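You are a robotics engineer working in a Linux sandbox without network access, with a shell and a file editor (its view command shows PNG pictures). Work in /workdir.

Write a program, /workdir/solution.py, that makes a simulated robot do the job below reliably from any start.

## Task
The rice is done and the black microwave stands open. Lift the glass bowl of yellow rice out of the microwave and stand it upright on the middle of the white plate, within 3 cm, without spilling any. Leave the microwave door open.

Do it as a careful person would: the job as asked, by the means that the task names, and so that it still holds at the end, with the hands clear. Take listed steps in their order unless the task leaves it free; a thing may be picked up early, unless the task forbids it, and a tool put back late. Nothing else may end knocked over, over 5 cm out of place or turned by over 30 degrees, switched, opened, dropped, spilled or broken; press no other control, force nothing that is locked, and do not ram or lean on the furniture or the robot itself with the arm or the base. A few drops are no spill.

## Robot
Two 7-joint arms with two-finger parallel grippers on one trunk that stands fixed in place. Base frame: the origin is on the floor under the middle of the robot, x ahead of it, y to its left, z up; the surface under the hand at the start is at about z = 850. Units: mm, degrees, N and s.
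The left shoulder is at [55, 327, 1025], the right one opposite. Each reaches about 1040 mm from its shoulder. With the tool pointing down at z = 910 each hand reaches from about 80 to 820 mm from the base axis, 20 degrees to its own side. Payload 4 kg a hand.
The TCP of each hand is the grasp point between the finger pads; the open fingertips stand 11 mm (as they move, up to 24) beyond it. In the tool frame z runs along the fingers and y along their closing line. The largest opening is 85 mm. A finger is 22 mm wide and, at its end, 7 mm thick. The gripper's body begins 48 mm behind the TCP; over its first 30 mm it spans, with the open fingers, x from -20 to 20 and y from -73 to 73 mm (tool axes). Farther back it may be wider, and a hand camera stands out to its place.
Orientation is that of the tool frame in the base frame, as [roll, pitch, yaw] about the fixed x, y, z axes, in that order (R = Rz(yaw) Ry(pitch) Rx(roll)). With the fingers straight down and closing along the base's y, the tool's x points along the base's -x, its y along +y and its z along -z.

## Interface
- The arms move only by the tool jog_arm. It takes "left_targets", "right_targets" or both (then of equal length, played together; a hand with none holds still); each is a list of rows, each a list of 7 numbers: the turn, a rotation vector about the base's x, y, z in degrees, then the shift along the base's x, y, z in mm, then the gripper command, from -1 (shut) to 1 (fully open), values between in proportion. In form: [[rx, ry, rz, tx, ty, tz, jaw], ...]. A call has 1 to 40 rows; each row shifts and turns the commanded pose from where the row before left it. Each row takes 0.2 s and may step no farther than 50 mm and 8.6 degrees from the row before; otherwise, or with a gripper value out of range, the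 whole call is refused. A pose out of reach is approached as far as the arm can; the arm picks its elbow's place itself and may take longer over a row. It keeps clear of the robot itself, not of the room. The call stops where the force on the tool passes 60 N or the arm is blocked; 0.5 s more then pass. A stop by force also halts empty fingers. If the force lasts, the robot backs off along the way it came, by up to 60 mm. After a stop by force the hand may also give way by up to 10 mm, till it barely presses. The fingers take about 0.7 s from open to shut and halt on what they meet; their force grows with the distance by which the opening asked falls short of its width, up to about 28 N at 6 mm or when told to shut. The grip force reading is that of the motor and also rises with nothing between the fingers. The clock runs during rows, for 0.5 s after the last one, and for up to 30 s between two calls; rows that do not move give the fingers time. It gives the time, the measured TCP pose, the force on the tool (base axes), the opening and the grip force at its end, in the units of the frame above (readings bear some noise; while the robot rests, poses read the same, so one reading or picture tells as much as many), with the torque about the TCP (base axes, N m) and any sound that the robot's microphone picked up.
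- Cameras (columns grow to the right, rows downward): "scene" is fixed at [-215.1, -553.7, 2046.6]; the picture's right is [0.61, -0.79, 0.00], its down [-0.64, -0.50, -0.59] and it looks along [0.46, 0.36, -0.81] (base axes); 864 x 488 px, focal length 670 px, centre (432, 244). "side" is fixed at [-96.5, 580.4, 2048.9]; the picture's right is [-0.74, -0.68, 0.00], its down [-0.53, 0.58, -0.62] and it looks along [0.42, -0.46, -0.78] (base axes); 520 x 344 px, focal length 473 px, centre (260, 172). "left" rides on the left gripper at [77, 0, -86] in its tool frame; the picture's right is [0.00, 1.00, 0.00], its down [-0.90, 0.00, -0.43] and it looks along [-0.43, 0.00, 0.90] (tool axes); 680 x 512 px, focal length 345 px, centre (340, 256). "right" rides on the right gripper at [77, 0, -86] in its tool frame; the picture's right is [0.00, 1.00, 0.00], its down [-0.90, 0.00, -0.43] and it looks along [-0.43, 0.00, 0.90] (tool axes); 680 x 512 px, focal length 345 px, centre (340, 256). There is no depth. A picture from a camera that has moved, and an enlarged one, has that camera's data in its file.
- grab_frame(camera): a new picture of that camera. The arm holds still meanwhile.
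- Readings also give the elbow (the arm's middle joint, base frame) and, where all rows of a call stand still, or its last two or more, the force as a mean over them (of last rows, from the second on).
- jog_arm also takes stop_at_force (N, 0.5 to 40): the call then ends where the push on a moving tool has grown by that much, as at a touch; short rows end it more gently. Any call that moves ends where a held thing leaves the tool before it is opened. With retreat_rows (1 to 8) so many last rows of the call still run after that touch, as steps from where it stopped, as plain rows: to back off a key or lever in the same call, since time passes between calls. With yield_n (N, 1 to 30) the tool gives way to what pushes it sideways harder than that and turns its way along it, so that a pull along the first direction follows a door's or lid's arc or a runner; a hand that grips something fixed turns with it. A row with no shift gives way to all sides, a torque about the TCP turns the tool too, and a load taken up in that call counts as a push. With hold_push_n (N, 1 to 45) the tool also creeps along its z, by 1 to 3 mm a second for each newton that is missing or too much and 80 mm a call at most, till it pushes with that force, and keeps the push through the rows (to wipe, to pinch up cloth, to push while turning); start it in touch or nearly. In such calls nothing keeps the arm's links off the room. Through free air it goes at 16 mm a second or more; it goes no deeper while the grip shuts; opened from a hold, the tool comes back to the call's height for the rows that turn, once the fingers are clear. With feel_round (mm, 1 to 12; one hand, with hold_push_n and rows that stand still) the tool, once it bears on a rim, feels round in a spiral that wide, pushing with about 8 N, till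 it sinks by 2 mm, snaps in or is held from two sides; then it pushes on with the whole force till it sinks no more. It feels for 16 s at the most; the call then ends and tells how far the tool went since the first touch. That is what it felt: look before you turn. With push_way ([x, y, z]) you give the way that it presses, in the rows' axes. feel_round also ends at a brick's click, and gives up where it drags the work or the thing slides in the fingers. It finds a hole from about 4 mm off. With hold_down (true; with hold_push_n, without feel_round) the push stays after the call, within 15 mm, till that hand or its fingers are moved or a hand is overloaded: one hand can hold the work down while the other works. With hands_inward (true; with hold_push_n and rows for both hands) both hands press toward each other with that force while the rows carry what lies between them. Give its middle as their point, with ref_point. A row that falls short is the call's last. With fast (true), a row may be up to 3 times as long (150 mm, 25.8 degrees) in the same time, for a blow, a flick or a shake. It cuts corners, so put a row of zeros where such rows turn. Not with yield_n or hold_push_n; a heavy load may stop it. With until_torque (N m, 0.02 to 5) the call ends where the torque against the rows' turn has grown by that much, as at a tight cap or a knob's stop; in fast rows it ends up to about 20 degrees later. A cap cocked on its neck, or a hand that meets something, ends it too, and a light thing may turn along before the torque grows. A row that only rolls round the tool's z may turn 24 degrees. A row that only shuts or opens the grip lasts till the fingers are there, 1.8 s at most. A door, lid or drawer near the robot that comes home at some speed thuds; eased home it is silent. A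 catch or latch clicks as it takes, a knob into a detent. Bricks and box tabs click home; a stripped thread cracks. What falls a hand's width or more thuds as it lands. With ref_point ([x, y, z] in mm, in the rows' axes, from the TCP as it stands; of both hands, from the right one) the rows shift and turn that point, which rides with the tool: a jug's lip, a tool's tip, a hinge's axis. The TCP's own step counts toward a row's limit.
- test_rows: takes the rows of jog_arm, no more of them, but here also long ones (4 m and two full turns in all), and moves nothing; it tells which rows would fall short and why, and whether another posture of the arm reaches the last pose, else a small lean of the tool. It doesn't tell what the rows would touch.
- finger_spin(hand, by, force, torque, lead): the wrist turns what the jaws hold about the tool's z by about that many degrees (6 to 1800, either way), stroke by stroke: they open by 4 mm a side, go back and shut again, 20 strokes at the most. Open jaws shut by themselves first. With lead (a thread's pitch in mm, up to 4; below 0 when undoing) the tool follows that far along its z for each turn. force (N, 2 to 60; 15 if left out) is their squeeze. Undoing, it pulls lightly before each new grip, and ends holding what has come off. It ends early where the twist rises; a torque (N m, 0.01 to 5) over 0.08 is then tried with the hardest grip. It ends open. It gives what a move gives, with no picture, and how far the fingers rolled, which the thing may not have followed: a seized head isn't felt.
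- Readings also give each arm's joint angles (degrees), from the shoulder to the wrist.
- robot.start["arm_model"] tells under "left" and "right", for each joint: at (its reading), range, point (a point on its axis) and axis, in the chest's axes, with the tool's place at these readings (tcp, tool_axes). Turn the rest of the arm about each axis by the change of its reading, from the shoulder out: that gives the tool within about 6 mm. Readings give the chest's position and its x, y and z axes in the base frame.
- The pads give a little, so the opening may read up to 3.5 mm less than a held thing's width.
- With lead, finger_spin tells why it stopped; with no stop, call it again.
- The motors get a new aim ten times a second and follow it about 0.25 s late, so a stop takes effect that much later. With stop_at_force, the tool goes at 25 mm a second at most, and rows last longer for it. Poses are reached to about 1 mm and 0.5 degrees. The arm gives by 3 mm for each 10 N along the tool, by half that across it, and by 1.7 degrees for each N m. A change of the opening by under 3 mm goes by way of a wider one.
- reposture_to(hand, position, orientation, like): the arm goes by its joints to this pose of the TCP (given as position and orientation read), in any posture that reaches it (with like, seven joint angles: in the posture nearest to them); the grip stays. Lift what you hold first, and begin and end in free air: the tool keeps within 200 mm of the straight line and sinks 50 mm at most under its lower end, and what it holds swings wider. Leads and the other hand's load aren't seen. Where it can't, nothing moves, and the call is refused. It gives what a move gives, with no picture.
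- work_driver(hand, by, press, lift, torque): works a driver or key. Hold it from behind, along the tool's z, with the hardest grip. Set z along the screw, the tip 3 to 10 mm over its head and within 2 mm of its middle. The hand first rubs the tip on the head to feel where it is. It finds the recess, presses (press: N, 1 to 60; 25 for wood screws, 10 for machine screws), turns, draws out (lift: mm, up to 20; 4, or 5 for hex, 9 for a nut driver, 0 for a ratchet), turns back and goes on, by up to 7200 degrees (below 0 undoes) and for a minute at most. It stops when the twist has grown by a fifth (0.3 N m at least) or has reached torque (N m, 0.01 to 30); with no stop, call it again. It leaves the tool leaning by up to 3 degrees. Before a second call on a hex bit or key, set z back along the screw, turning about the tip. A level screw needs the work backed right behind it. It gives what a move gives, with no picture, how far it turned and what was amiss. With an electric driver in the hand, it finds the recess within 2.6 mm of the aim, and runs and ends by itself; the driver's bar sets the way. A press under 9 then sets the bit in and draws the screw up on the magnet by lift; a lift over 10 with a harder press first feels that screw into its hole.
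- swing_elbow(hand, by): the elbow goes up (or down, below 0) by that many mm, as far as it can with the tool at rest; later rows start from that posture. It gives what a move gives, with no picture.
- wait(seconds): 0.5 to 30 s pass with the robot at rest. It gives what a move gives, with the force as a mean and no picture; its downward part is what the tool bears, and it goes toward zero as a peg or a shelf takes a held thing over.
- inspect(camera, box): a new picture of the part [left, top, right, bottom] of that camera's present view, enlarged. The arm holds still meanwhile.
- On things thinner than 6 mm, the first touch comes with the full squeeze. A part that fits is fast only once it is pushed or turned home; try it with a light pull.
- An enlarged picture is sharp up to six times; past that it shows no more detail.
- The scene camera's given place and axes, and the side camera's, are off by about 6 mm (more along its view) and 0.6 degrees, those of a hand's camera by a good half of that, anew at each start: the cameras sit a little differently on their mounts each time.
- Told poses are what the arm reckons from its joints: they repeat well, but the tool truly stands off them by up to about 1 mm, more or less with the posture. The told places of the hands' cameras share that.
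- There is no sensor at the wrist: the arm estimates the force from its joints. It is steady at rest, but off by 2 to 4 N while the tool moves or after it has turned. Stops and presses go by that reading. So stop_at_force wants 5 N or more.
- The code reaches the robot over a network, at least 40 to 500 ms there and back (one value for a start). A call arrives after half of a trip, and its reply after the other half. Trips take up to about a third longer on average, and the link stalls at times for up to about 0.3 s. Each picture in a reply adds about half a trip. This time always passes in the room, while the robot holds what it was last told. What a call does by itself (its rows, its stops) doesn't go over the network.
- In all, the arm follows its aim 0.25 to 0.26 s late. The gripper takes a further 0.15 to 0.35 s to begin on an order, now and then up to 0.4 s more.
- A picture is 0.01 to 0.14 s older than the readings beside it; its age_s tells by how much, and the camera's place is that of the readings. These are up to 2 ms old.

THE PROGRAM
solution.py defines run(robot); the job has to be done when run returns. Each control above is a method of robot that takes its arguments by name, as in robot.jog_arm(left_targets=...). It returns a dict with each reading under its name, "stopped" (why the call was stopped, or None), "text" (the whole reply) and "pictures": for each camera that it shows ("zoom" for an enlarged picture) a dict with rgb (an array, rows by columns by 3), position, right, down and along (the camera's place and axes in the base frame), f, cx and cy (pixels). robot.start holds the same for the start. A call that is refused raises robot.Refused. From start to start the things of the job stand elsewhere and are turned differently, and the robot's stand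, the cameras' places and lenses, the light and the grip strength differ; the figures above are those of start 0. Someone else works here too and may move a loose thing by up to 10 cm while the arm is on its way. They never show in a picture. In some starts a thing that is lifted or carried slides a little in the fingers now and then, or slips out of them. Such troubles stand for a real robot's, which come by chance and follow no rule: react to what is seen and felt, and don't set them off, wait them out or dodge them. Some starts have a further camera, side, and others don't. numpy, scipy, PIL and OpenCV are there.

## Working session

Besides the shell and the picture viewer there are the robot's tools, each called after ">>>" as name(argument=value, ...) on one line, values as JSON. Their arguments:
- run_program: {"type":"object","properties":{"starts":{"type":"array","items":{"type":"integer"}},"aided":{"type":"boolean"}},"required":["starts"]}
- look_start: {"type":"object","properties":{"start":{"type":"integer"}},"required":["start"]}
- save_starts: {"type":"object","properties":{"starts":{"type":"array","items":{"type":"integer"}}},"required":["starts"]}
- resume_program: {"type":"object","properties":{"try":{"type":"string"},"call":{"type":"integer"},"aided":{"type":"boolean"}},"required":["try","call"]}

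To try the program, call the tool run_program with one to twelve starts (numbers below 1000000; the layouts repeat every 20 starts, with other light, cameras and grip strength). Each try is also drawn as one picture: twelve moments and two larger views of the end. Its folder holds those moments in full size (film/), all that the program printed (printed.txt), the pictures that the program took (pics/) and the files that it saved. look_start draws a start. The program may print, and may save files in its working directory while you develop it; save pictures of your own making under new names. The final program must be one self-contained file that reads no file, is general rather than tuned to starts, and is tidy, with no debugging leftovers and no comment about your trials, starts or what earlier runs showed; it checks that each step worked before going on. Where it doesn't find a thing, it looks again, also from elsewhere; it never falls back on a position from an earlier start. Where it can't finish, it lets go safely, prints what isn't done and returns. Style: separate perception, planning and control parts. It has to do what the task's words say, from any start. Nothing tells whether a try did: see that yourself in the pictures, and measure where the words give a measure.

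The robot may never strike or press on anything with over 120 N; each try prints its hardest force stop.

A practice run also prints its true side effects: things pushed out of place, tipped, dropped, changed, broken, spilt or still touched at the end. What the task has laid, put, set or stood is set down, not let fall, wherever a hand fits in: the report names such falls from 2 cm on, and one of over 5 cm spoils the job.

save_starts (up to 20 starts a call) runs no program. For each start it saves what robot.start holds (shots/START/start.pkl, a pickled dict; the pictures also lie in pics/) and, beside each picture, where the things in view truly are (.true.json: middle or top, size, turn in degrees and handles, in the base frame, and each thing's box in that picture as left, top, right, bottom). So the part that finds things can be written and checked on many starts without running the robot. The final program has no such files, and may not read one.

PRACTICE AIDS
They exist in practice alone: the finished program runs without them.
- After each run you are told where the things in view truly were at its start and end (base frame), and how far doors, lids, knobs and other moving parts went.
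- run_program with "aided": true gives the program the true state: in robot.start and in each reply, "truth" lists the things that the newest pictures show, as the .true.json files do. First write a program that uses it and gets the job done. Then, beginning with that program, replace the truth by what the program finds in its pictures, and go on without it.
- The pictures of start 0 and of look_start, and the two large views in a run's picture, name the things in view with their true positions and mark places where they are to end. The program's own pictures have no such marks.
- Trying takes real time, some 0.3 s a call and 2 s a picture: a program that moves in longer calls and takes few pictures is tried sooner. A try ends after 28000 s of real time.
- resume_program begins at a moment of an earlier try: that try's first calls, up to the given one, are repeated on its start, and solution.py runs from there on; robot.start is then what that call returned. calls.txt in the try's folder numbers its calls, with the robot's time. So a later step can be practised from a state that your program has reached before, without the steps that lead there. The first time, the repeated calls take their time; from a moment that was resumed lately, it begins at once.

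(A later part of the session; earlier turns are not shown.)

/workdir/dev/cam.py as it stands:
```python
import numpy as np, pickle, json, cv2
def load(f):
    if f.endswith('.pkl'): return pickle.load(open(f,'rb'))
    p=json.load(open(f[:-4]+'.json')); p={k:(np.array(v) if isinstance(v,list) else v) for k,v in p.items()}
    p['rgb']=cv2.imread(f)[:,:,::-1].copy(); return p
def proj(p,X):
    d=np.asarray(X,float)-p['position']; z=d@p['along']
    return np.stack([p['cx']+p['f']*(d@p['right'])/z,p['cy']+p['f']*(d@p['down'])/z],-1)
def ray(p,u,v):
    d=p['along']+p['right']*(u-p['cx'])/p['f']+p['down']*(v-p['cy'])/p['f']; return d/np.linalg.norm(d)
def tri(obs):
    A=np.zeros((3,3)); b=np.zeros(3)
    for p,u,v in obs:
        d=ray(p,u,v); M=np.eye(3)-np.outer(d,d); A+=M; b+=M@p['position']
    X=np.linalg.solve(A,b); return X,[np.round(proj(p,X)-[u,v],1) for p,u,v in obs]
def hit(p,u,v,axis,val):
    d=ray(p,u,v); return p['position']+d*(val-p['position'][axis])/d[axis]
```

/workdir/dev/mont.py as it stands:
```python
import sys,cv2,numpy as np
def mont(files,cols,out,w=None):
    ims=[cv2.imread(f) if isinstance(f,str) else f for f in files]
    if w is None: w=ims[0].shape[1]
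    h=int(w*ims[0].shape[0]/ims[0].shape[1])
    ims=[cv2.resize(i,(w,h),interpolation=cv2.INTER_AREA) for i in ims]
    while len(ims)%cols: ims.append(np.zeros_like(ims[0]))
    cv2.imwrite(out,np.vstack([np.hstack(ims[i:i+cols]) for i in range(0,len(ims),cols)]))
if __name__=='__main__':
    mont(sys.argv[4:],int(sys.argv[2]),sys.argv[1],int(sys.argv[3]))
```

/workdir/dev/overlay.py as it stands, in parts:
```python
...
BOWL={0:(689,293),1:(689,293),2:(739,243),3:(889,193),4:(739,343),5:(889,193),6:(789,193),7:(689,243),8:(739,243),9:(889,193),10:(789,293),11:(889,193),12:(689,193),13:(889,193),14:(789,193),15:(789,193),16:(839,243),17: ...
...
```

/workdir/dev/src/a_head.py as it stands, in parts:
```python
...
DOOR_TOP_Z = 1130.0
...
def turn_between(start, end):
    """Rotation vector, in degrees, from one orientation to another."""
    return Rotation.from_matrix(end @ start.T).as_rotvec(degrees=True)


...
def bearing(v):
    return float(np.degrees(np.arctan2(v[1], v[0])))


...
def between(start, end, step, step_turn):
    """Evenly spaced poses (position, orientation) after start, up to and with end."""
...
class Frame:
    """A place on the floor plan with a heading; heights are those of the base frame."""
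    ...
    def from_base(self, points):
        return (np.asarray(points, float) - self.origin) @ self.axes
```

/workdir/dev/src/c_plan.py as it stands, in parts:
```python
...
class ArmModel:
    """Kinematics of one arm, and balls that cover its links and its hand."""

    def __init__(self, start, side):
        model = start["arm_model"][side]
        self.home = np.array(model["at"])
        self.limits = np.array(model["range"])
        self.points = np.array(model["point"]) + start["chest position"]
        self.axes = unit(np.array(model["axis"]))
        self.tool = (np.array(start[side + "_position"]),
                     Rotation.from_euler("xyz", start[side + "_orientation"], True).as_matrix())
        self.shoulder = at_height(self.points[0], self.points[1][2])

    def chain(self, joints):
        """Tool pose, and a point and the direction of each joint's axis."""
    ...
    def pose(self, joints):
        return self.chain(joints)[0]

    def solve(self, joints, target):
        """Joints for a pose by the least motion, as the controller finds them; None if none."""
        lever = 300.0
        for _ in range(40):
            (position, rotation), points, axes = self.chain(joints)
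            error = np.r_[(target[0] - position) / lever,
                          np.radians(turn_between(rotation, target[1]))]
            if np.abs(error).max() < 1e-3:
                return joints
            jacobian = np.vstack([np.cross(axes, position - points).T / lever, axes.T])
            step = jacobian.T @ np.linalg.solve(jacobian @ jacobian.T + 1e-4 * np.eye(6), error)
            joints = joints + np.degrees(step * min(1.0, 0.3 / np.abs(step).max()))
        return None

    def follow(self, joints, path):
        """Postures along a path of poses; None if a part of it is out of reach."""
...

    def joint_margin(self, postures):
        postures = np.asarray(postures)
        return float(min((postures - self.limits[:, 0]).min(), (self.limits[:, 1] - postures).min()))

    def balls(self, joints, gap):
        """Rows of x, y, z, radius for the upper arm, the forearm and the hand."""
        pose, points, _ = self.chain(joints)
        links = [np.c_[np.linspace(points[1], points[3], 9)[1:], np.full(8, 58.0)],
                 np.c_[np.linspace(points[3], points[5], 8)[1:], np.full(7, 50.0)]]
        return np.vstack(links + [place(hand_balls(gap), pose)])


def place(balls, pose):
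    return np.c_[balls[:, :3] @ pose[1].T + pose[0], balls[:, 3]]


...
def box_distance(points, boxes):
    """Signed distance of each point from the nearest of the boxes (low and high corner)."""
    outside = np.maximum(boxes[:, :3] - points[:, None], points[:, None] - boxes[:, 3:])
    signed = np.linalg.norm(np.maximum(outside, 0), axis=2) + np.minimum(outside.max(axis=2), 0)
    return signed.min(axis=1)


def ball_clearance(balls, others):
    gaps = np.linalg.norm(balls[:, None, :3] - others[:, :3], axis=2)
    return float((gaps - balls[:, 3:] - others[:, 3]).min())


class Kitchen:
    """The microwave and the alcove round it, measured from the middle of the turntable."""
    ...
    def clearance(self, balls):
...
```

```bash
cd /workdir; cat > dev/t4.py <<'E'
import pickle,sys
exec(open('dev/src/a_head.py').read()); exec(open('dev/src/c_plan.py').read())
np.set_printoptions(precision=0,suppress=True,linewidth=200)
from overlay import BOWL
def start(s): return pickle.load(open(f'shots/{s}/start.pkl','rb'))
QL=np.array([55,-3,-3,113,37,70,83.]); QR=np.array([-20,-15,0,113,0,78,-130.])
TUCK={'left':np.array([45,-10,0,105,0,85,0.]),'right':np.array([-20,-15,0,110,0,85,0.])}
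for s in range(20):
    st=start(s); K=Kitchen(Frame(*BOWL[s])); A={h:ArmModel(st,h) for h in('left','right')}; cur={h:A[h].home for h in A}
    if s==0: print(A['right'].pose(QR),[A[h].pose(TUCK[h])[0] for h in A])
    for h,o,Q in (('right','left',QR),('left','right',QL)):
        a=A[h]; q=cur[h]; seq=[q]
        p,R=a.pose(q)
        if h=='left' and p[2]>1080:
            q=a.solve(q,(np.array([min(p[0],290),p[1],max(p[2],1195)]),R)); q[6]=seq[0][6]; seq.append(q)
            if p[1]>330:
                q=q.copy(); q[0]+=bearing(a.pose(q)[0]-a.shoulder)+45; seq.append(q)
        seq.append(Q)
        out=[]
        for q0,q1 in zip(seq,seq[1:]):
            Qs=np.linspace(q0,q1,41); c=[K.clearance(a.balls(q,85)) for q in Qs]; ob=A[o].balls(cur[o],85)
            P=np.array([a.pose(q)[0] for q in Qs])
            out.append(f'c0 {c[0]:.0f} min {min(c):.0f}@{np.argmin(c)} oth {min(ball_clearance(a.balls(q,85),ob) for q in Qs):.0f} box {P.min(0)} {P.max(0)}')
        print(s,h,' | '.join(out)); cur[h]=Q
E
python3 dev/t4.py
```

```text
(array([ 271., -405., 1079.]), array([[-1., -0.,  0.],
       [-1.,  1., -0.],
       [-0., -0., -1.]])) [array([ 229.,  160., 1102.]), array([ 253., -398., 1094.])]
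0 right c0 36 min 25@12 oth 201 box [ 271. -405.  984.] [ 499. -336. 1079.]
0 left c0 83 min 5@7 oth 296 box [291. 174. 983.] [ 374.  335. 1086.]
1 right c0 51 min 25@35 oth 315 box [ 271. -412.  983.] [ 499. -335. 1079.]
1 left c0 83 min -7@9 oth 267 box [274. 174. 983.] [ 374.  335. 1093.]
2 right c0 66 min 41@31 oth 523 box [ 271. -412.  983.] [ 499. -335. 1079.]
2 left c0 -7 min -7@0 oth 354 box [362. 174. 979.] [ 498.  336. 1083.]
3 right c0 127 min 125@5 oth 213 box [ 271. -406. 1079.] [ 344. -167. 1170.]
3 left c0 43 min 43@0 oth 438 box [ 290.  178. 1121.] [ 424.  180. 1195.] | c0 157 min 106@40 oth 353 box [ 290.  174. 1083.] [ 362.  199. 1195.]
4 right c0 -14 min -14@0 oth 343 box [ 271. -405. 1079.] [ 336. -169. 1147.]
4 left c0 -27 min -27@0 oth 544 box [ 290.  566. 1122.] [ 306.  568. 1195.] | c0 24 min -75@20 oth 383 box [ 290.   97. 1195.] [ 390.  566. 1195.] | c0 22 min 22@0 oth 351 box [ 293.   97. 1083.] [ 362.  174. 1195.]
5 right c0 130 min 127@6 oth 196 box [ 271. -406. 1079.] [ 342. -173. 1175.]
5 left c0 32 min 32@0 oth 416 box [ 290.  145. 1121.] [ 436.  148. 1195.] | c0 152 min 106@40 oth 353 box [ 290.  147. 1083.] [ 362.  180. 1195.]
6 right c0 14 min 8@7 oth 139 box [ 271. -405. 1079.] [ 362. -133. 1189.]
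6 left c0 19 min 19@0 oth 416 box [ 290.  147. 1219.] [ 346.  147. 1220.] | c0 75 min 75@0 oth 353 box [ 290.  147. 1083.] [ 362.  178. 1219.]
7 right c0 51 min 25@35 oth 320 box [ 271. -412.  984.] [ 499. -335. 1079.]
7 left c0 33 min 7@9 oth 282 box [283. 174. 983.] [ 374.  335. 1089.]
8 right c0 -16 min -16@0 oth 390 box [ 271. -405. 1079.] [ 338. -164. 1149.]
8 left c0 1 min 1@0 oth 353 box [362. 174. 982.] [ 499.  336. 1083.]
9 right c0 45 min 45@0 oth 231 box [ 271. -406. 1079.] [ 420. -189. 1156.]
9 left c0 47 min 47@0 oth 433 box [ 290.  185. 1121.] [ 420.  203. 1195.] | c0 127 min 106@40 oth 353 box [ 290.  174. 1083.] [ 363.  219. 1195.]
10 right c0 11 min 6@7 oth 407 box [ 271. -405. 1079.] [ 363. -128. 1165.]
10 left c0 20 min 19@33 oth 536 box [ 290.  569. 1202.] [ 316.  569. 1202.] | c0 19 min -26@20 oth 381 box [ 290.   96. 1202.] [ 391.  569. 1202.] | c0 71 min 71@0 oth 353 box [ 294.   96. 1083.] [ 362.  174. 1202.]
11 right c0 82 min 76@5 oth 525 box [ 271. -406. 1079.] [ 383. -256. 1149.]
11 left c0 54 min 54@0 oth 549 box [ 265.  614. 1203.] [ 265.  614. 1203.] | c0 54 min -15@9 oth 373 box [ 265.   83. 1203.] [ 410.  614. 1203.] | c0 127 min 106@38 oth 353 box [ 307.   83. 1083.] [ 362.  174. 1203.]
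12 right c0 40 min 26@13 oth 182 box [ 271. -406.  984.] [ 499. -336. 1079.]
12 left c0 40 min 3@38 oth 283 box [284. 174. 983.] [ 363.  258. 1085.]
13 right c0 42 min 42@0 oth 204 box [ 271. -405. 1079.] [ 425. -176. 1121.]
13 left c0 42 min 42@0 oth 437 box [ 290.  172. 1120.] [ 426.  173. 1195.] | c0 159 min 106@40 oth 353 box [ 290.  173. 1083.] [ 362.  194. 1195.]
14 right c0 41 min 35@8 oth 183 box [ 271. -405. 1079.] [ 334. -192. 1229.]
14 left c0 14 min 14@0 oth 405 box [ 290.  135. 1234.] [ 351.  136. 1235.] | c0 75 min 75@0 oth 353 box [ 290.  136. 1083.] [ 362.  175. 1234.]
15 right c0 50 min 45@7 oth 173 box [ 271. -405. 1079.] [ 324. -206. 1199.]
15 left c0 6 min 6@0 oth 386 box [ 290.  110. 1195.] [ 359.  112. 1196.] | c0 75 min 75@0 oth 353 box [ 290.  111. 1083.] [ 363.  174. 1195.]
16 right c0 -4 min -4@0 oth 509 box [ 271. -405. 1079.] [ 420. -189. 1154.]
16 left c0 14 min 13@20 oth 549 box [ 255.  621. 1121.] [ 256.  623. 1195.] | c0 14 min -21@5 oth 375 box [ 255.   82. 1195.] [ 411.  621. 1195.] | c0 108 min 105@35 oth 351 box [ 308.   82. 1083.] [ 363.  174. 1195.]
17 right c0 13 min 7@7 oth 411 box [ 271. -406. 1079.] [ 363. -133. 1210.]
17 left c0 33 min 32@29 oth 531 box [ 290.  556. 1191.] [ 328.  556. 1195.] | c0 32 min -16@20 oth 388 box [ 288.  102. 1195.] [ 382.  556. 1195.] | c0 77 min 77@0 oth 353 box [ 288.  102. 1083.] [ 362.  174. 1195.]
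18 right c0 16 min 9@8 oth 140 box [ 271. -405. 1079.] [ 362. -141. 1247.]
18 left c0 12 min 12@0 oth 402 box [ 290.  130. 1161.] [ 353.  131. 1195.] | c0 75 min 75@0 oth 354 box [ 290.  131. 1083.] [ 362.  175. 1195.]
19 right c0 76 min 27@36 oth 516 box [ 271. -413.  980.] [ 499. -335. 1079.]
19 left c0 38 min 38@0 oth 353 box [362. 174. 983.] [ 384.  336. 1099.]
```

```bash
cd /workdir; cat > dev/t4.py <<'E'
import pickle,sys
exec(open('dev/src/a_head.py').read()); exec(open('dev/src/c_plan.py').read())
np.set_printoptions(precision=0,suppress=True,linewidth=200)
from overlay import BOWL
def start(s): return pickle.load(open(f'shots/{s}/start.pkl','rb'))
QL=np.array([55,-3,-3,113,37,70,83.]); QR=np.array([-20,-15,0,113,0,78,-130.])
def which(K,b):
    P=K.frame.from_base(b[:,:3]); d=[(box_distance(P,x[None])-b[:,3]) for x in K.BOXES]+[box_distance(b[:,:3],x[None])-b[:,3] for x in K.MAST]
    d=np.array(d); return np.unravel_index(d.argmin(),d.shape)
def shift(a,q,pts):
    R=a.pose(q)[1]; out=a.follow(q,[(np.array(p,float),R) for p in pts])
    return [np.r_[x[:6],q[6]] for x in out]
for s in range(20):
    st=start(s); K=Kitchen(Frame(*BOWL[s])); A={h:ArmModel(st,h) for h in('left','right')}; cur={h:A[h].home for h in A}
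    for h,o,Q in (('right','left',QR),('left','right',QL)):
        a=A[h]; q=cur[h]
        p,R=a.pose(q)
        if h=='left':
            z=max(p[2],1195)
            pts=[(250,p[1],z),(250,150,z)] if p[2]>1080 else [(330,200,1010)]
        else: pts=[(260,p[1],p[2])] if p[2]>1080 else [(350,-380,1040)]
        seg=[q]+shift(a,q,pts); out=[]
        for Qs in (np.array(seg),np.linspace(seg[-1],Q,41)):
            c=[K.clearance(a.balls(q,85)) for q in Qs]; ob=A[o].balls(cur[o],85)
            P=np.array([a.pose(q)[0] for q in Qs]); i=np.argmin(c)
            out.append(f'c0 {c[0]:.0f} min {min(c):.0f}@{i} {[int(v) for v in which(K,a.balls(Qs[i],85))]} oth {min(ball_clearance(a.balls(q,85),ob) for q in Qs):.0f} jm {a.joint_margin(Qs):.0f}')
        print(s,h,' | '.join(out),seg[-1],P.min(0),P.max(0)); cur[h]=Q
E
python3 dev/t4.py
```

```text
0 right c0 36 min 30@3 [8, 10] oth 201 jm 20 | c0 37 min 31@24 [8, 14] oth 333 jm 20 [  58.   -5.   64.  110.    5.   72. -155.] [ 271. -406. 1040.] [ 350. -380. 1079.]
0 left c0 83 min 15@8 [11, 7] oth 228 jm 26 | c0 15 min -42@4 [11, 7] oth 228 jm 26 [ -93.  -46.  -66.  111.  -41.   91. -128.] [ 245.  174. 1010.] [ 363.  263. 1099.]
1 right c0 51 min 40@8 [8, 12] oth 351 jm 26 | c0 40 min 32@36 [8, 14] oth 307 jm 26 [-86.  19. -96. 107.  20.  76. 149.] [ 271. -406. 1019.] [ 350. -380. 1079.]
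1 left c0 83 min 37@8 [11, 6] oth 207 jm 19 | c0 37 min -63@5 [11, 7] oth 205 jm 19 [ -97.  -52.  -61.  111.  -44.   98. -121.] [ 226.  174. 1010.] [ 362.  276. 1105.]
2 right c0 66 min 52@9 [8, 14] oth 526 jm 26 | c0 52 min 52@0 [8, 14] oth 563 jm 26 [-86.  19. -95. 107.  20.  76. 149.] [ 271. -405. 1019.] [ 350. -380. 1079.]
2 left c0 -7 min -7@0 [7, 2] oth 470 jm 27 | c0 46 min 46@0 [7, 2] oth 354 jm 27 [-45.  17. -85. 110.  18.  69. 148.] [330. 174. 999.] [ 362.  200. 1083.]
3 right c0 127 min 127@0 [8, 14] oth 213 jm 20 | c0 148 min 148@0 [12, 12] oth 241 jm 20 [ 22.  -7. -14.  90.  -2.  97. 149.] [ 260. -406. 1079.] [ 300. -167. 1170.]
3 left c0 43 min 43@0 [8, 14] oth 398 jm 15 | c0 126 min 106@40 [12, 12] oth 353 jm 15 [ -6.  -8. -40.  84.  -5. 102. 149.] [ 250.  150. 1083.] [ 362.  189. 1195.]
4 right c0 -14 min -14@0 [8, 14] oth 343 jm 9 | c0 5 min 5@0 [11, 7] oth 354 jm 9 [ -68.  -35.  -53.   99.  -28.  103. -166.] [ 259. -405. 1079.] [ 271. -169. 1137.]
4 left c0 -27 min -27@0 [7, 21] oth 299 jm 2 | c0 4 min 4@0 [12, 9] oth 299 jm 2 [ -69.  -33.  -52.   84.  -29.  115. -138.] [ 230.  150. 1083.] [ 362.  261. 1197.]
5 right c0 130 min 130@0 [8, 14] oth 196 jm 19 | c0 153 min 153@0 [12, 12] oth 223 jm 19 [ 28.  -8.  -8.  90.  -1.  98. 150.] [ 260. -406. 1079.] [ 299. -173. 1175.]
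5 left c0 32 min 32@0 [8, 14] oth 395 jm 16 | c0 132 min 106@40 [12, 12] oth 353 jm 16 [  8.  -7. -29.  84.  -3. 101. 148.] [ 250.  150. 1083.] [ 362.  185. 1195.]
6 right c0 14 min 14@0 [8, 14] oth 139 jm 17 | c0 105 min 66@18 [8, 14] oth 154 jm 17 [ 39.  -4.  -5.  84.  -0. 100. 146.] [ 260. -405. 1079.] [ 310. -133. 1189.]
6 left c0 19 min 19@0 [8, 14] oth 395 jm 11 | c0 86 min 82@40 [7, 0] oth 353 jm 11 [ 28.  -5. -13.  80.  -1. 106. 147.] [ 250.  150. 1083.] [ 362.  180. 1219.]
7 right c0 51 min 40@8 [8, 12] oth 372 jm 26 | c0 40 min 32@35 [8, 14] oth 312 jm 26 [-87.  19. -95. 107.  19.  76. 149.] [ 271. -405. 1020.] [ 350. -380. 1079.]
7 left c0 33 min 24@8 [11, 6] oth 218 jm 22 | c0 24 min -53@4 [11, 7] oth 217 jm 22 [ -95.  -49.  -63.  111.  -42.   95. -125.] [ 236.  174. 1010.] [ 363.  269. 1102.]
8 right c0 -16 min -16@0 [8, 14] oth 390 jm 9 | c0 1 min 1@0 [11, 7] oth 411 jm 9 [ -68.  -36.  -54.   98.  -29.  103. -166.] [ 259. -405. 1079.] [ 271. -165. 1139.]
8 left c0 1 min 1@0 [7, 2] oth 470 jm 24 | c0 58 min 58@0 [7, 1] oth 353 jm 24 [-44.  12. -79. 111.  13.  68. 151.] [ 330.  174. 1004.] [ 362.  202. 1083.]
9 right c0 45 min 45@0 [8, 14] oth 231 jm 22 | c0 141 min 141@0 [12, 11] oth 264 jm 22 [ -9. -11. -33.  94.  -6.  95. 151.] [ 260. -406. 1079.] [ 293. -189. 1156.]
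9 left c0 47 min 47@0 [8, 14] oth 385 jm 12 | c0 92 min 92@0 [12, 10] oth 353 jm 13 [-40. -15. -58.  84. -13. 104. 142.] [ 250.  150. 1083.] [ 363.  212. 1195.]
10 right c0 11 min 11@0 [8, 14] oth 371 jm 21 | c0 105 min 67@17 [8, 14] oth 371 jm 22 [ 38.  -4.  -6.  88.  -0.  95. 146.] [ 260. -405. 1079.] [ 309. -129. 1165.]
10 left c0 20 min 19@3 [9, 23] oth 415 jm 12 | c0 115 min 106@40 [12, 12] oth 353 jm 14 [   4.   -7.  -32.   83.   -4.  103. -133.] [ 250.  150. 1083.] [ 362.  186. 1202.]
11 right c0 82 min 82@0 [8, 14] oth 498 jm 19 | c0 205 min 134@15 [8, 14] oth 483 jm 19 [ -83.   24. -133.   98.   18.   98.  142.] [ 260. -406. 1052.] [ 284. -256. 1149.]
11 left c0 54 min 50@13 [7, 21] oth 413 jm 12 | c0 125 min 106@40 [12, 12] oth 353 jm 14 [  -9.   -7.  -42.   82.   -5.  103. -122.] [ 250.  150. 1083.] [ 362.  189. 1203.]
12 right c0 40 min 33@6 [8, 11] oth 182 jm 24 | c0 38 min 28@20 [8, 14] oth 291 jm 24 [  75.  -12.   74.  110.   12.   73. -151.] [ 271. -407. 1040.] [ 350. -380. 1079.]
12 left c0 40 min 1@4 [11, 7] oth 255 jm 31 | c0 1 min -19@2 [11, 7] oth 255 jm 31 [ -90.  -40.  -70.  111.  -37.   86. -143.] [ 261.  174. 1010.] [ 362.  253. 1093.]
13 right c0 42 min 42@0 [8, 14] oth 204 jm 27 | c0 131 min 131@0 [12, 11] oth 242 jm 28 [-16. -11. -41.  99.  -7.  89. 147.] [ 260. -405. 1079.] [ 294. -176. 1121.]
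13 left c0 42 min 42@0 [8, 14] oth 396 jm 15 | c0 131 min 106@40 [12, 12] oth 353 jm 16 [  7.  -7. -30.  84.  -3. 101. 152.] [ 250.  150. 1083.] [ 362.  186. 1195.]
14 right c0 41 min 41@0 [8, 14] oth 183 jm 9 | c0 105 min 76@18 [8, 14] oth 195 jm 9 [ 38.  -8.   3.  80.   0. 108. 153.] [ 260. -405. 1079.] [ 299. -192. 1229.]
14 left c0 14 min 14@0 [8, 14] oth 385 jm 8 | c0 84 min 82@40 [7, 0] oth 353 jm 9 [ 38.  -5.  -5.  76.  -0. 108. 146.] [ 250.  150. 1083.] [ 362.  178. 1234.]
15 right c0 50 min 50@0 [8, 14] oth 173 jm 14 | c0 105 min 82@18 [8, 14] oth 188 jm 14 [ 43. -10.   8.  87.   2. 103. 153.] [ 260. -405. 1079.] [ 294. -206. 1199.]
15 left c0 6 min 6@0 [8, 14] oth 363 jm 15 | c0 86 min 82@40 [7, 0] oth 353 jm 16 [ 28.  -6. -13.  85.  -1. 101. 142.] [ 250.  150. 1083.] [ 363.  182. 1195.]
16 right c0 -4 min -4@0 [8, 14] oth 440 jm 11 | c0 155 min 132@16 [8, 14] oth 440 jm 11 [ 55. -10.  16.  96.   3.  94. 164.] [ 260. -405. 1079.] [ 294. -189. 1154.]
16 left c0 14 min 14@0 [9, 16] oth 377 jm 9 | c0 54 min 54@0 [12, 10] oth 353 jm 9 [ -55.  -23.  -58.   84.  -20.  108. -124.] [ 248.  150. 1083.] [ 363.  233. 1195.]
17 right c0 13 min 13@0 [8, 14] oth 375 jm 13 | c0 105 min 64@19 [8, 14] oth 375 jm 13 [ 35.  -3.  -9.  79.  -0. 104. 146.] [ 260. -406. 1079.] [ 311. -133. 1210.]
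17 left c0 33 min 32@3 [9, 23] oth 415 jm 13 | c0 116 min 107@40 [12, 12] oth 353 jm 16 [   3.   -7.  -33.   84.   -4.  101. -136.] [ 250.  150. 1083.] [ 362.  187. 1195.]
18 right c0 16 min 16@0 [8, 14] oth 140 jm 6 | c0 105 min 63@19 [8, 14] oth 151 jm 6 [ 30.  -2. -12.  72.  -1. 111. 146.] [ 260. -405. 1079.] [ 313. -141. 1247.]
18 left c0 12 min 12@0 [8, 14] oth 379 jm 16 | c0 110 min 106@37 [12, 12] oth 354 jm 16 [ 38.  -6.  -4.  85.  -0. 101. 146.] [ 250.  150. 1083.] [ 362.  180. 1195.]
19 right c0 76 min 48@9 [8, 13] oth 535 jm 31 | c0 48 min 33@37 [8, 14] oth 536 jm 31 [ -78.   36. -107.  107.   34.   86.  140.] [ 271. -405. 1004.] [ 350. -379. 1079.]
19 left c0 38 min 38@0 [7, 2] oth 470 jm 29 | c0 57 min 55@8 [8, 13] oth 353 jm 31 [125. -19.  83. 114.  20.  70. 142.] [ 330.  174. 1010.] [ 362.  202. 1084.]
```

```bash
cd /workdir; python3 - <<'E'
s=open('dev/src/c_plan.py').read()
a=s.index('    def solve(self'); b=s.index('    def joint_margin')
s=s[:a]+'''    def jacobian(self, joints):
        pose, points, axes = self.chain(joints)
        return pose, np.vstack([np.cross(axes, pose[0] - points).T / self.LEVER, axes.T])

    def solve(self, joints, target):
        """Joints for a pose by the least motion, as the controller finds them; None if none."""
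        for _ in range(40):
            (position, rotation), jacobian = self.jacobian(joints)
            error = np.r_[(target[0] - position) / self.LEVER,
                          np.radians(turn_between(rotation, target[1]))]
            if np.abs(error).max() < 1e-3:
                return joints
            step = jacobian.T @ np.linalg.solve(jacobian @ jacobian.T + 1e-4 * np.eye(6), error)
            joints = joints + np.degrees(step * min(1.0, 0.3 / np.abs(step).max()))
        return None

    def follow(self, joints, path):
        """Postures along a path of poses; None if a part of it is out of reach."""
        postures, last = [], self.pose(joints)
        for pose in path:
            for target in between(last, pose, 20, 5):
                joints = self.solve(joints, target)
                if joints is None:
                    return None
                postures.append(joints)
            last = pose
        return postures

    def raise_elbow(self, joints):
        """Postures that set the upper arm nearly upright while the tool stays in place."""
        postures, target = [], self.pose(joints)
        while abs(joints[1]) > 10:
            idle = np.linalg.svd(self.jacobian(joints)[1])[2][-1]
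            better = self.solve(joints - 5 * np.sign(idle[1] * joints[1]) * idle, target)
            if better is None or abs(better[1]) > abs(joints[1]) - 0.25:
                break
            joints = better
            postures.append(joints)
        return postures

'''+s[b:]
s=s.replace('''its links and its hand."""

''','''its links and its hand."""

    LEVER = 300.0               # mm of shift that count as much as a radian of turn

''')
s+='''
READY_JOINTS = {"left": np.array([55.0, -3, -3, 113, 37, 70, 83]),      # looks at the microwave
                "right": np.array([-20.0, -15, 0, 113, 0, 78, -130])}   # looks at the counter


def plan_getting_ready(arm, joints, side):
    """Postures that draw a downward hand back to the robot, then turn it to its first view.

    Nothing has been seen yet, so the hand keeps to the space next to the robot, and a hand
    that is up at the door's height passes over the door.
    """
    (x, y, z), rotation = arm.pose(joints)
    if z < DOOR_TOP_Z - 50:
        stops = [(330, 200, 1010)] if side == "left" else [(330, -380, 1040)]
    elif side == "left":
        over_door = max(z, DOOR_TOP_Z + 65)
        stops = [(250, y, over_door), (250, 150, over_door)]
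    else:
        stops = [(260, y, z)]
    postures = [joints]
    for stop in stops:
        for target in between(arm.pose(postures[-1]), (np.array(stop, float), rotation), 20, 5):
            postures += arm.follow(postures[-1], [target]) or []
            postures += arm.raise_elbow(postures[-1])[:3]
    postures = [np.r_[posture[:6], joints[6]] for posture in postures]
    return postures + list(np.linspace(postures[-1], READY_JOINTS[side], 40)[1:])

'''
open('dev/src/c_plan.py','w').write(s)
E
cat > dev/t4.py <<'E'
import pickle,sys
exec(open('dev/src/a_head.py').read()); exec(open('dev/src/c_plan.py').read())
np.set_printoptions(precision=0,suppress=True,linewidth=200)
from overlay import BOWL
def start(s): return pickle.load(open(f'shots/{s}/start.pkl','rb'))
def which(K,b):
    P=K.frame.from_base(b[:,:3]); d=[(box_distance(P,x[None])-b[:,3]) for x in K.BOXES]+[box_distance(b[:,:3],x[None])-b[:,3] for x in K.MAST]
    d=np.array(d); return [int(v) for v in np.unravel_index(d.argmin(),d.shape)]
if __name__=='__main__':
  for s in range(20):
    st=start(s); K=Kitchen(Frame(*BOWL[s])); A={h:ArmModel(st,h) for h in('left','right')}; cur={h:A[h].home for h in A}
    for h,o in (('right','left'),('left','right')):
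        a=A[h]; Qs=np.array(plan_getting_ready(a,cur[h],h))
        c=[K.clearance(a.balls(q,85)) for q in Qs]; ob=A[o].balls(cur[o],85)
        P=np.array([a.pose(q)[0] for q in Qs[-40:]]); i=np.argmin(c)
        print(s,h,f'c0 {c[0]:.0f} min {min(c):.0f}@{i}/{len(Qs)} {which(K,a.balls(Qs[i],85))} late {min(c[-40:]):.0f} oth {min(ball_clearance(a.balls(q,85),ob) for q in Qs):.0f} jm {a.joint_margin(Qs):.0f}',Qs[-40],P.min(0),P.max(0)); cur[h]=Qs[-1]
E
python3 dev/t4.py
```

```text
0 right c0 36 min 27@12/59 [8, 10] late 33 oth 201 jm 20 [  19.   -5.   27.  112.    2.   72. -155.] [ 271. -405. 1040.] [ 330. -380. 1079.]
0 left c0 83 min 30@9/62 [12, 7] late 66 oth 317 jm 32 [ -89.   -9. -103.  111.   -9.   68. -128.] [ 318.  174. 1010.] [ 363.  215. 1083.]
1 right c0 51 min 30@12/65 [8, 10] late 32 oth 314 jm 26 [-27.  -3. -15. 111.  -1.  72. 149.] [ 271. -405. 1040.] [ 330. -380. 1079.]
1 left c0 83 min 21@13/65 [12, 7] late 65 oth 303 jm 30 [ -88.  -10. -101.  111.  -10.   68. -121.] [ 318.  174. 1010.] [ 362.  216. 1083.]
2 right c0 66 min 49@12/65 [8, 11] late 54 oth 526 jm 26 [-26.  -3. -15. 111.  -1.  72. 149.] [ 271. -405. 1040.] [ 330. -380. 1079.]
2 left c0 -7 min -7@0/68 [7, 2] late 72 oth 354 jm 27 [  7.   2. -20. 111.   1.  66. 148.] [ 329.  174. 1010.] [ 362.  204. 1083.]
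3 right c0 127 min 127@0/44 [8, 14] late 148 oth 213 jm 20 [ 22.  -7. -14.  90.  -2.  97. 149.] [ 260. -406. 1079.] [ 300. -167. 1170.]
3 left c0 43 min 43@0/55 [8, 14] late 106 oth 353 jm 15 [  6.  -7. -30.  84.  -3. 101. 149.] [ 250.  150. 1083.] [ 362.  186. 1195.]
4 right c0 -14 min -14@0/56 [8, 14] late 46 oth 343 jm 9 [ -34.  -15.  -53.   99.  -12.   90. -166.] [ 260. -405. 1079.] [ 292. -169. 1120.]
4 left c0 -27 min -27@0/82 [7, 21] late 64 oth 353 jm 13 [   8.   -6.  -29.   84.   -3.  102. -138.] [ 250.  150. 1083.] [ 362.  185. 1195.]
5 right c0 130 min 130@0/44 [8, 14] late 153 oth 196 jm 19 [ 28.  -8.  -8.  90.  -1.  98. 150.] [ 260. -406. 1079.] [ 299. -173. 1175.]
5 left c0 32 min 32@0/55 [8, 14] late 106 oth 353 jm 16 [ 24.  -6. -16.  85.  -2. 101. 148.] [ 250.  150. 1083.] [ 362.  182. 1195.]
6 right c0 14 min 14@0/45 [8, 14] late 66 oth 139 jm 17 [ 39.  -4.  -5.  84.  -0. 100. 146.] [ 260. -405. 1079.] [ 310. -133. 1189.]
6 left c0 19 min 19@0/46 [8, 14] late 82 oth 353 jm 11 [ 28.  -5. -13.  80.  -1. 106. 147.] [ 250.  150. 1083.] [ 362.  180. 1219.]
7 right c0 51 min 30@12/65 [8, 10] late 32 oth 320 jm 26 [-26.  -3. -14. 111.  -1.  72. 149.] [ 271. -405. 1040.] [ 330. -380. 1079.]
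7 left c0 33 min 23@9/63 [12, 7] late 49 oth 310 jm 32 [ -87.  -10. -100.  111.  -10.   68. -125.] [ 317.  174. 1010.] [ 363.  216. 1083.]
8 right c0 -16 min -16@0/56 [8, 14] late 45 oth 390 jm 9 [ -35.  -15.  -55.   98.  -12.   90. -166.] [ 260. -405. 1079.] [ 292. -164. 1120.]
8 left c0 1 min 1@0/67 [7, 2] late 72 oth 353 jm 24 [  9.   2. -17. 112.   1.  66. 151.] [ 329.  174. 1010.] [ 362.  204. 1083.]
9 right c0 45 min 45@0/50 [8, 14] late 146 oth 231 jm 22 [ -1. -10. -28.  94.  -5.  95. 151.] [ 260. -406. 1079.] [ 294. -189. 1155.]
9 left c0 47 min 47@0/60 [8, 14] late 106 oth 353 jm 14 [ -3.  -7. -38.  84.  -5. 102. 142.] [ 250.  150. 1083.] [ 363.  188. 1195.]
10 right c0 11 min 11@0/45 [8, 14] late 67 oth 371 jm 21 [ 38.  -4.  -6.  88.  -0.  95. 146.] [ 260. -405. 1079.] [ 310. -129. 1165.]
10 left c0 20 min 19@3/73 [9, 23] late 106 oth 353 jm 12 [   8.   -6.  -29.   83.   -3.  103. -133.] [ 250.  150. 1083.] [ 362.  185. 1202.]
11 right c0 82 min 82@0/63 [8, 14] late 134 oth 495 jm 19 [-131.   14. -156.   99.    6.   94.  142.] [ 260. -406. 1055.] [ 286. -256. 1148.]
11 left c0 54 min 50@13/69 [7, 21] late 106 oth 353 jm 12 [   9.   -6.  -29.   83.   -3.  103. -122.] [ 250.  150. 1083.] [ 362.  184. 1203.]
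12 right c0 40 min 27@12/60 [8, 10] late 34 oth 182 jm 24 [  23.   -5.   31.  112.    3.   72. -151.] [ 271. -406. 1040.] [ 330. -380. 1079.]
12 left c0 40 min 3@55/56 [7, 1] late 3 oth 280 jm 32 [ -86.  -11.  -97.  111.  -12.   68. -143.] [ 315.  174. 1010.] [ 362.  217. 1083.]
13 right c0 42 min 42@0/52 [8, 14] late 140 oth 204 jm 27 [ -4. -10. -33. 100.  -5.  88. 147.] [ 260. -405. 1079.] [ 295. -176. 1121.]
13 left c0 42 min 42@0/55 [8, 14] late 106 oth 353 jm 15 [ 18.  -6. -21.  85.  -2. 101. 152.] [ 250.  150. 1083.] [ 362.  183. 1195.]
14 right c0 41 min 41@0/44 [8, 14] late 76 oth 183 jm 9 [ 38.  -8.   3.  80.   0. 108. 153.] [ 260. -405. 1079.] [ 299. -192. 1229.]
14 left c0 14 min 14@0/47 [8, 14] late 82 oth 353 jm 8 [ 38.  -5.  -5.  76.  -0. 108. 146.] [ 250.  150. 1083.] [ 362.  178. 1234.]
15 right c0 50 min 50@0/43 [8, 14] late 82 oth 173 jm 14 [ 43. -10.   8.  87.   2. 103. 153.] [ 260. -405. 1079.] [ 294. -206. 1199.]
15 left c0 6 min 6@0/48 [8, 14] late 82 oth 353 jm 15 [ 28.  -6. -13.  85.  -1. 101. 142.] [ 250.  150. 1083.] [ 363.  182. 1195.]
16 right c0 -4 min -4@0/49 [8, 14] late 132 oth 440 jm 11 [ 51. -10.  13.  95.   2.  94. 164.] [ 260. -405. 1079.] [ 294. -189. 1154.]
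16 left c0 14 min 14@0/80 [9, 16] late 106 oth 353 jm 13 [   8.   -7.  -29.   84.   -3.  102. -124.] [ 250.  150. 1083.] [ 363.  185. 1195.]
17 right c0 13 min 13@0/45 [8, 14] late 64 oth 375 jm 13 [ 35.  -3.  -9.  79.  -0. 104. 146.] [ 260. -406. 1079.] [ 311. -133. 1210.]
17 left c0 33 min 32@3/72 [9, 23] late 107 oth 353 jm 13 [   7.   -7.  -30.   84.   -3.  101. -136.] [ 250.  150. 1083.] [ 362.  186. 1195.]
18 right c0 16 min 16@0/45 [8, 14] late 63 oth 140 jm 6 [ 30.  -2. -12.  72.  -1. 111. 146.] [ 260. -405. 1079.] [ 313. -141. 1247.]
18 left c0 12 min 12@0/47 [8, 14] late 106 oth 354 jm 16 [ 38.  -6.  -4.  85.  -0. 101. 146.] [ 250.  150. 1083.] [ 362.  180. 1195.]
19 right c0 76 min 32@51/65 [8, 14] late 32 oth 535 jm 32 [-49.  -3. -36. 110.  -2.  72. 140.] [ 271. -405. 1040.] [ 330. -380. 1079.]
19 left c0 38 min 38@0/56 [7, 2] late 62 oth 353 jm 29 [111.  -0.  87. 114.   0.  66. 142.] [ 329.  174. 1010.] [ 362.  205. 1083.]
```

```bash
cd /workdir; ls; ls dev dev/src runs; cat dev/src/a_head.py
```

```text
dev
pics
runs
shots
solution.py
start0
dev:
cam.py
geo.py
grid.py
kin.py
lib.py
m1.png
m2.png
m3.png
mont.py
overlay.py
src
summ.py
t1.py
t2.py
t3.py
t4.py

dev/src:
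a_head.py
c_plan.py

runs:
002_start14
003_start14
004_start14
005_start14
"""Take the glass bowl of rice out of the open microwave and stand it on the plate.

The bowl is wider than the gripper, so the left hand pinches its wall, one finger inside
and one outside. The right hand only serves as a camera that watches the plate.
Units: mm, degrees, N; base frame unless said otherwise.
"""
import itertools

import cv2
import numpy as np
from scipy import ndimage, optimize
from scipy.spatial.transform import Rotation

# ======================================================================================
# Sizes of the things, and small geometry helpers
# ======================================================================================

COUNTER_Z = 850.0
TURNTABLE_Z = 908.0
DOOR_TOP_Z = 1130.0

PLATE_RADIUS = 99.5
PLATE_RIM_Z = COUNTER_Z + 20
PLATE_WELL_Z = COUNTER_Z + 6

BOWL_HEIGHT = 57.0
BOWL_WALL_RADIUS = 58.0         # middle of the wall, at the rim
BOWL_LIP = (62.0, 54.5)         # radius and height of the rolled lip
BOWL_PROFILE = np.array([(32, 0), (39, 3), (46.5, 12), (52, 22), (56, 32), (58.5, 43),
                         (62, 54.5)])                       # outer radius, height
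RICE_HEIGHT = 11.0              # middle of the heap above the bowl's foot
RICE_RADIUS = 42.0

PAD_TIP, PAD_HALF_WIDTH, PAD_LENGTH = 23.0, 11.0, 38.0
FULL_GAP = 85.0

UP = np.array([0.0, 0.0, 1.0])
TOOL_DOWN = np.diag([-1.0, 1.0, -1.0])


def unit(v):
    return v / np.linalg.norm(v, axis=-1, keepdims=True)


def turn(axis, degrees):
    """Rotation matrix about a unit axis."""
    x, y, z = axis
    cross = np.array([[0, -z, y], [z, 0, -x], [-y, x, 0]])
    angle = np.radians(degrees)
    return np.eye(3) + np.sin(angle) * cross + (1 - np.cos(angle)) * cross @ cross


def turn_between(start, end):
    """Rotation vector, in degrees, from one orientation to another."""
    return Rotation.from_matrix(end @ start.T).as_rotvec(degrees=True)


def level(heading):
    """Horizontal unit vector with this heading."""
    return np.array([np.cos(np.radians(heading)), np.sin(np.radians(heading)), 0.0])


def bearing(v):
    return float(np.degrees(np.arctan2(v[1], v[0])))


def at_height(p, z):
    return np.array([p[0], p[1], z], float)


def flat_distance(a, b):
    return float(np.hypot(a[0] - b[0], a[1] - b[1]))


def pointing(heading, dip):
    """Tool orientation that points along a heading, dipped, with the camera underneath."""
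    return turn(UP, heading) @ turn((0, 1, 0), dip - 90) @ TOOL_DOWN


def between(start, end, step, step_turn):
    """Evenly spaced poses (position, orientation) after start, up to and with end."""
    shift, spin = end[0] - start[0], turn_between(start[1], end[1])
    count = int(np.ceil(max(np.linalg.norm(shift) / step, np.linalg.norm(spin) / step_turn, 1)))
    return [(start[0] + part * shift,
             Rotation.from_rotvec(part * spin, degrees=True).as_matrix() @ start[1])
            for part in np.arange(1, count + 1) / count]


class Frame:
    """A place on the floor plan with a heading; heights are those of the base frame."""

    def __init__(self, x, y, heading=0.0):
        self.origin = np.array([x, y, 0.0])
        self.heading = float(heading)
        self.axes = turn(UP, heading)

    def to_base(self, points):
        return np.asarray(points, float) @ self.axes.T + self.origin

    def from_base(self, points):
        return (np.asarray(points, float) - self.origin) @ self.axes
```

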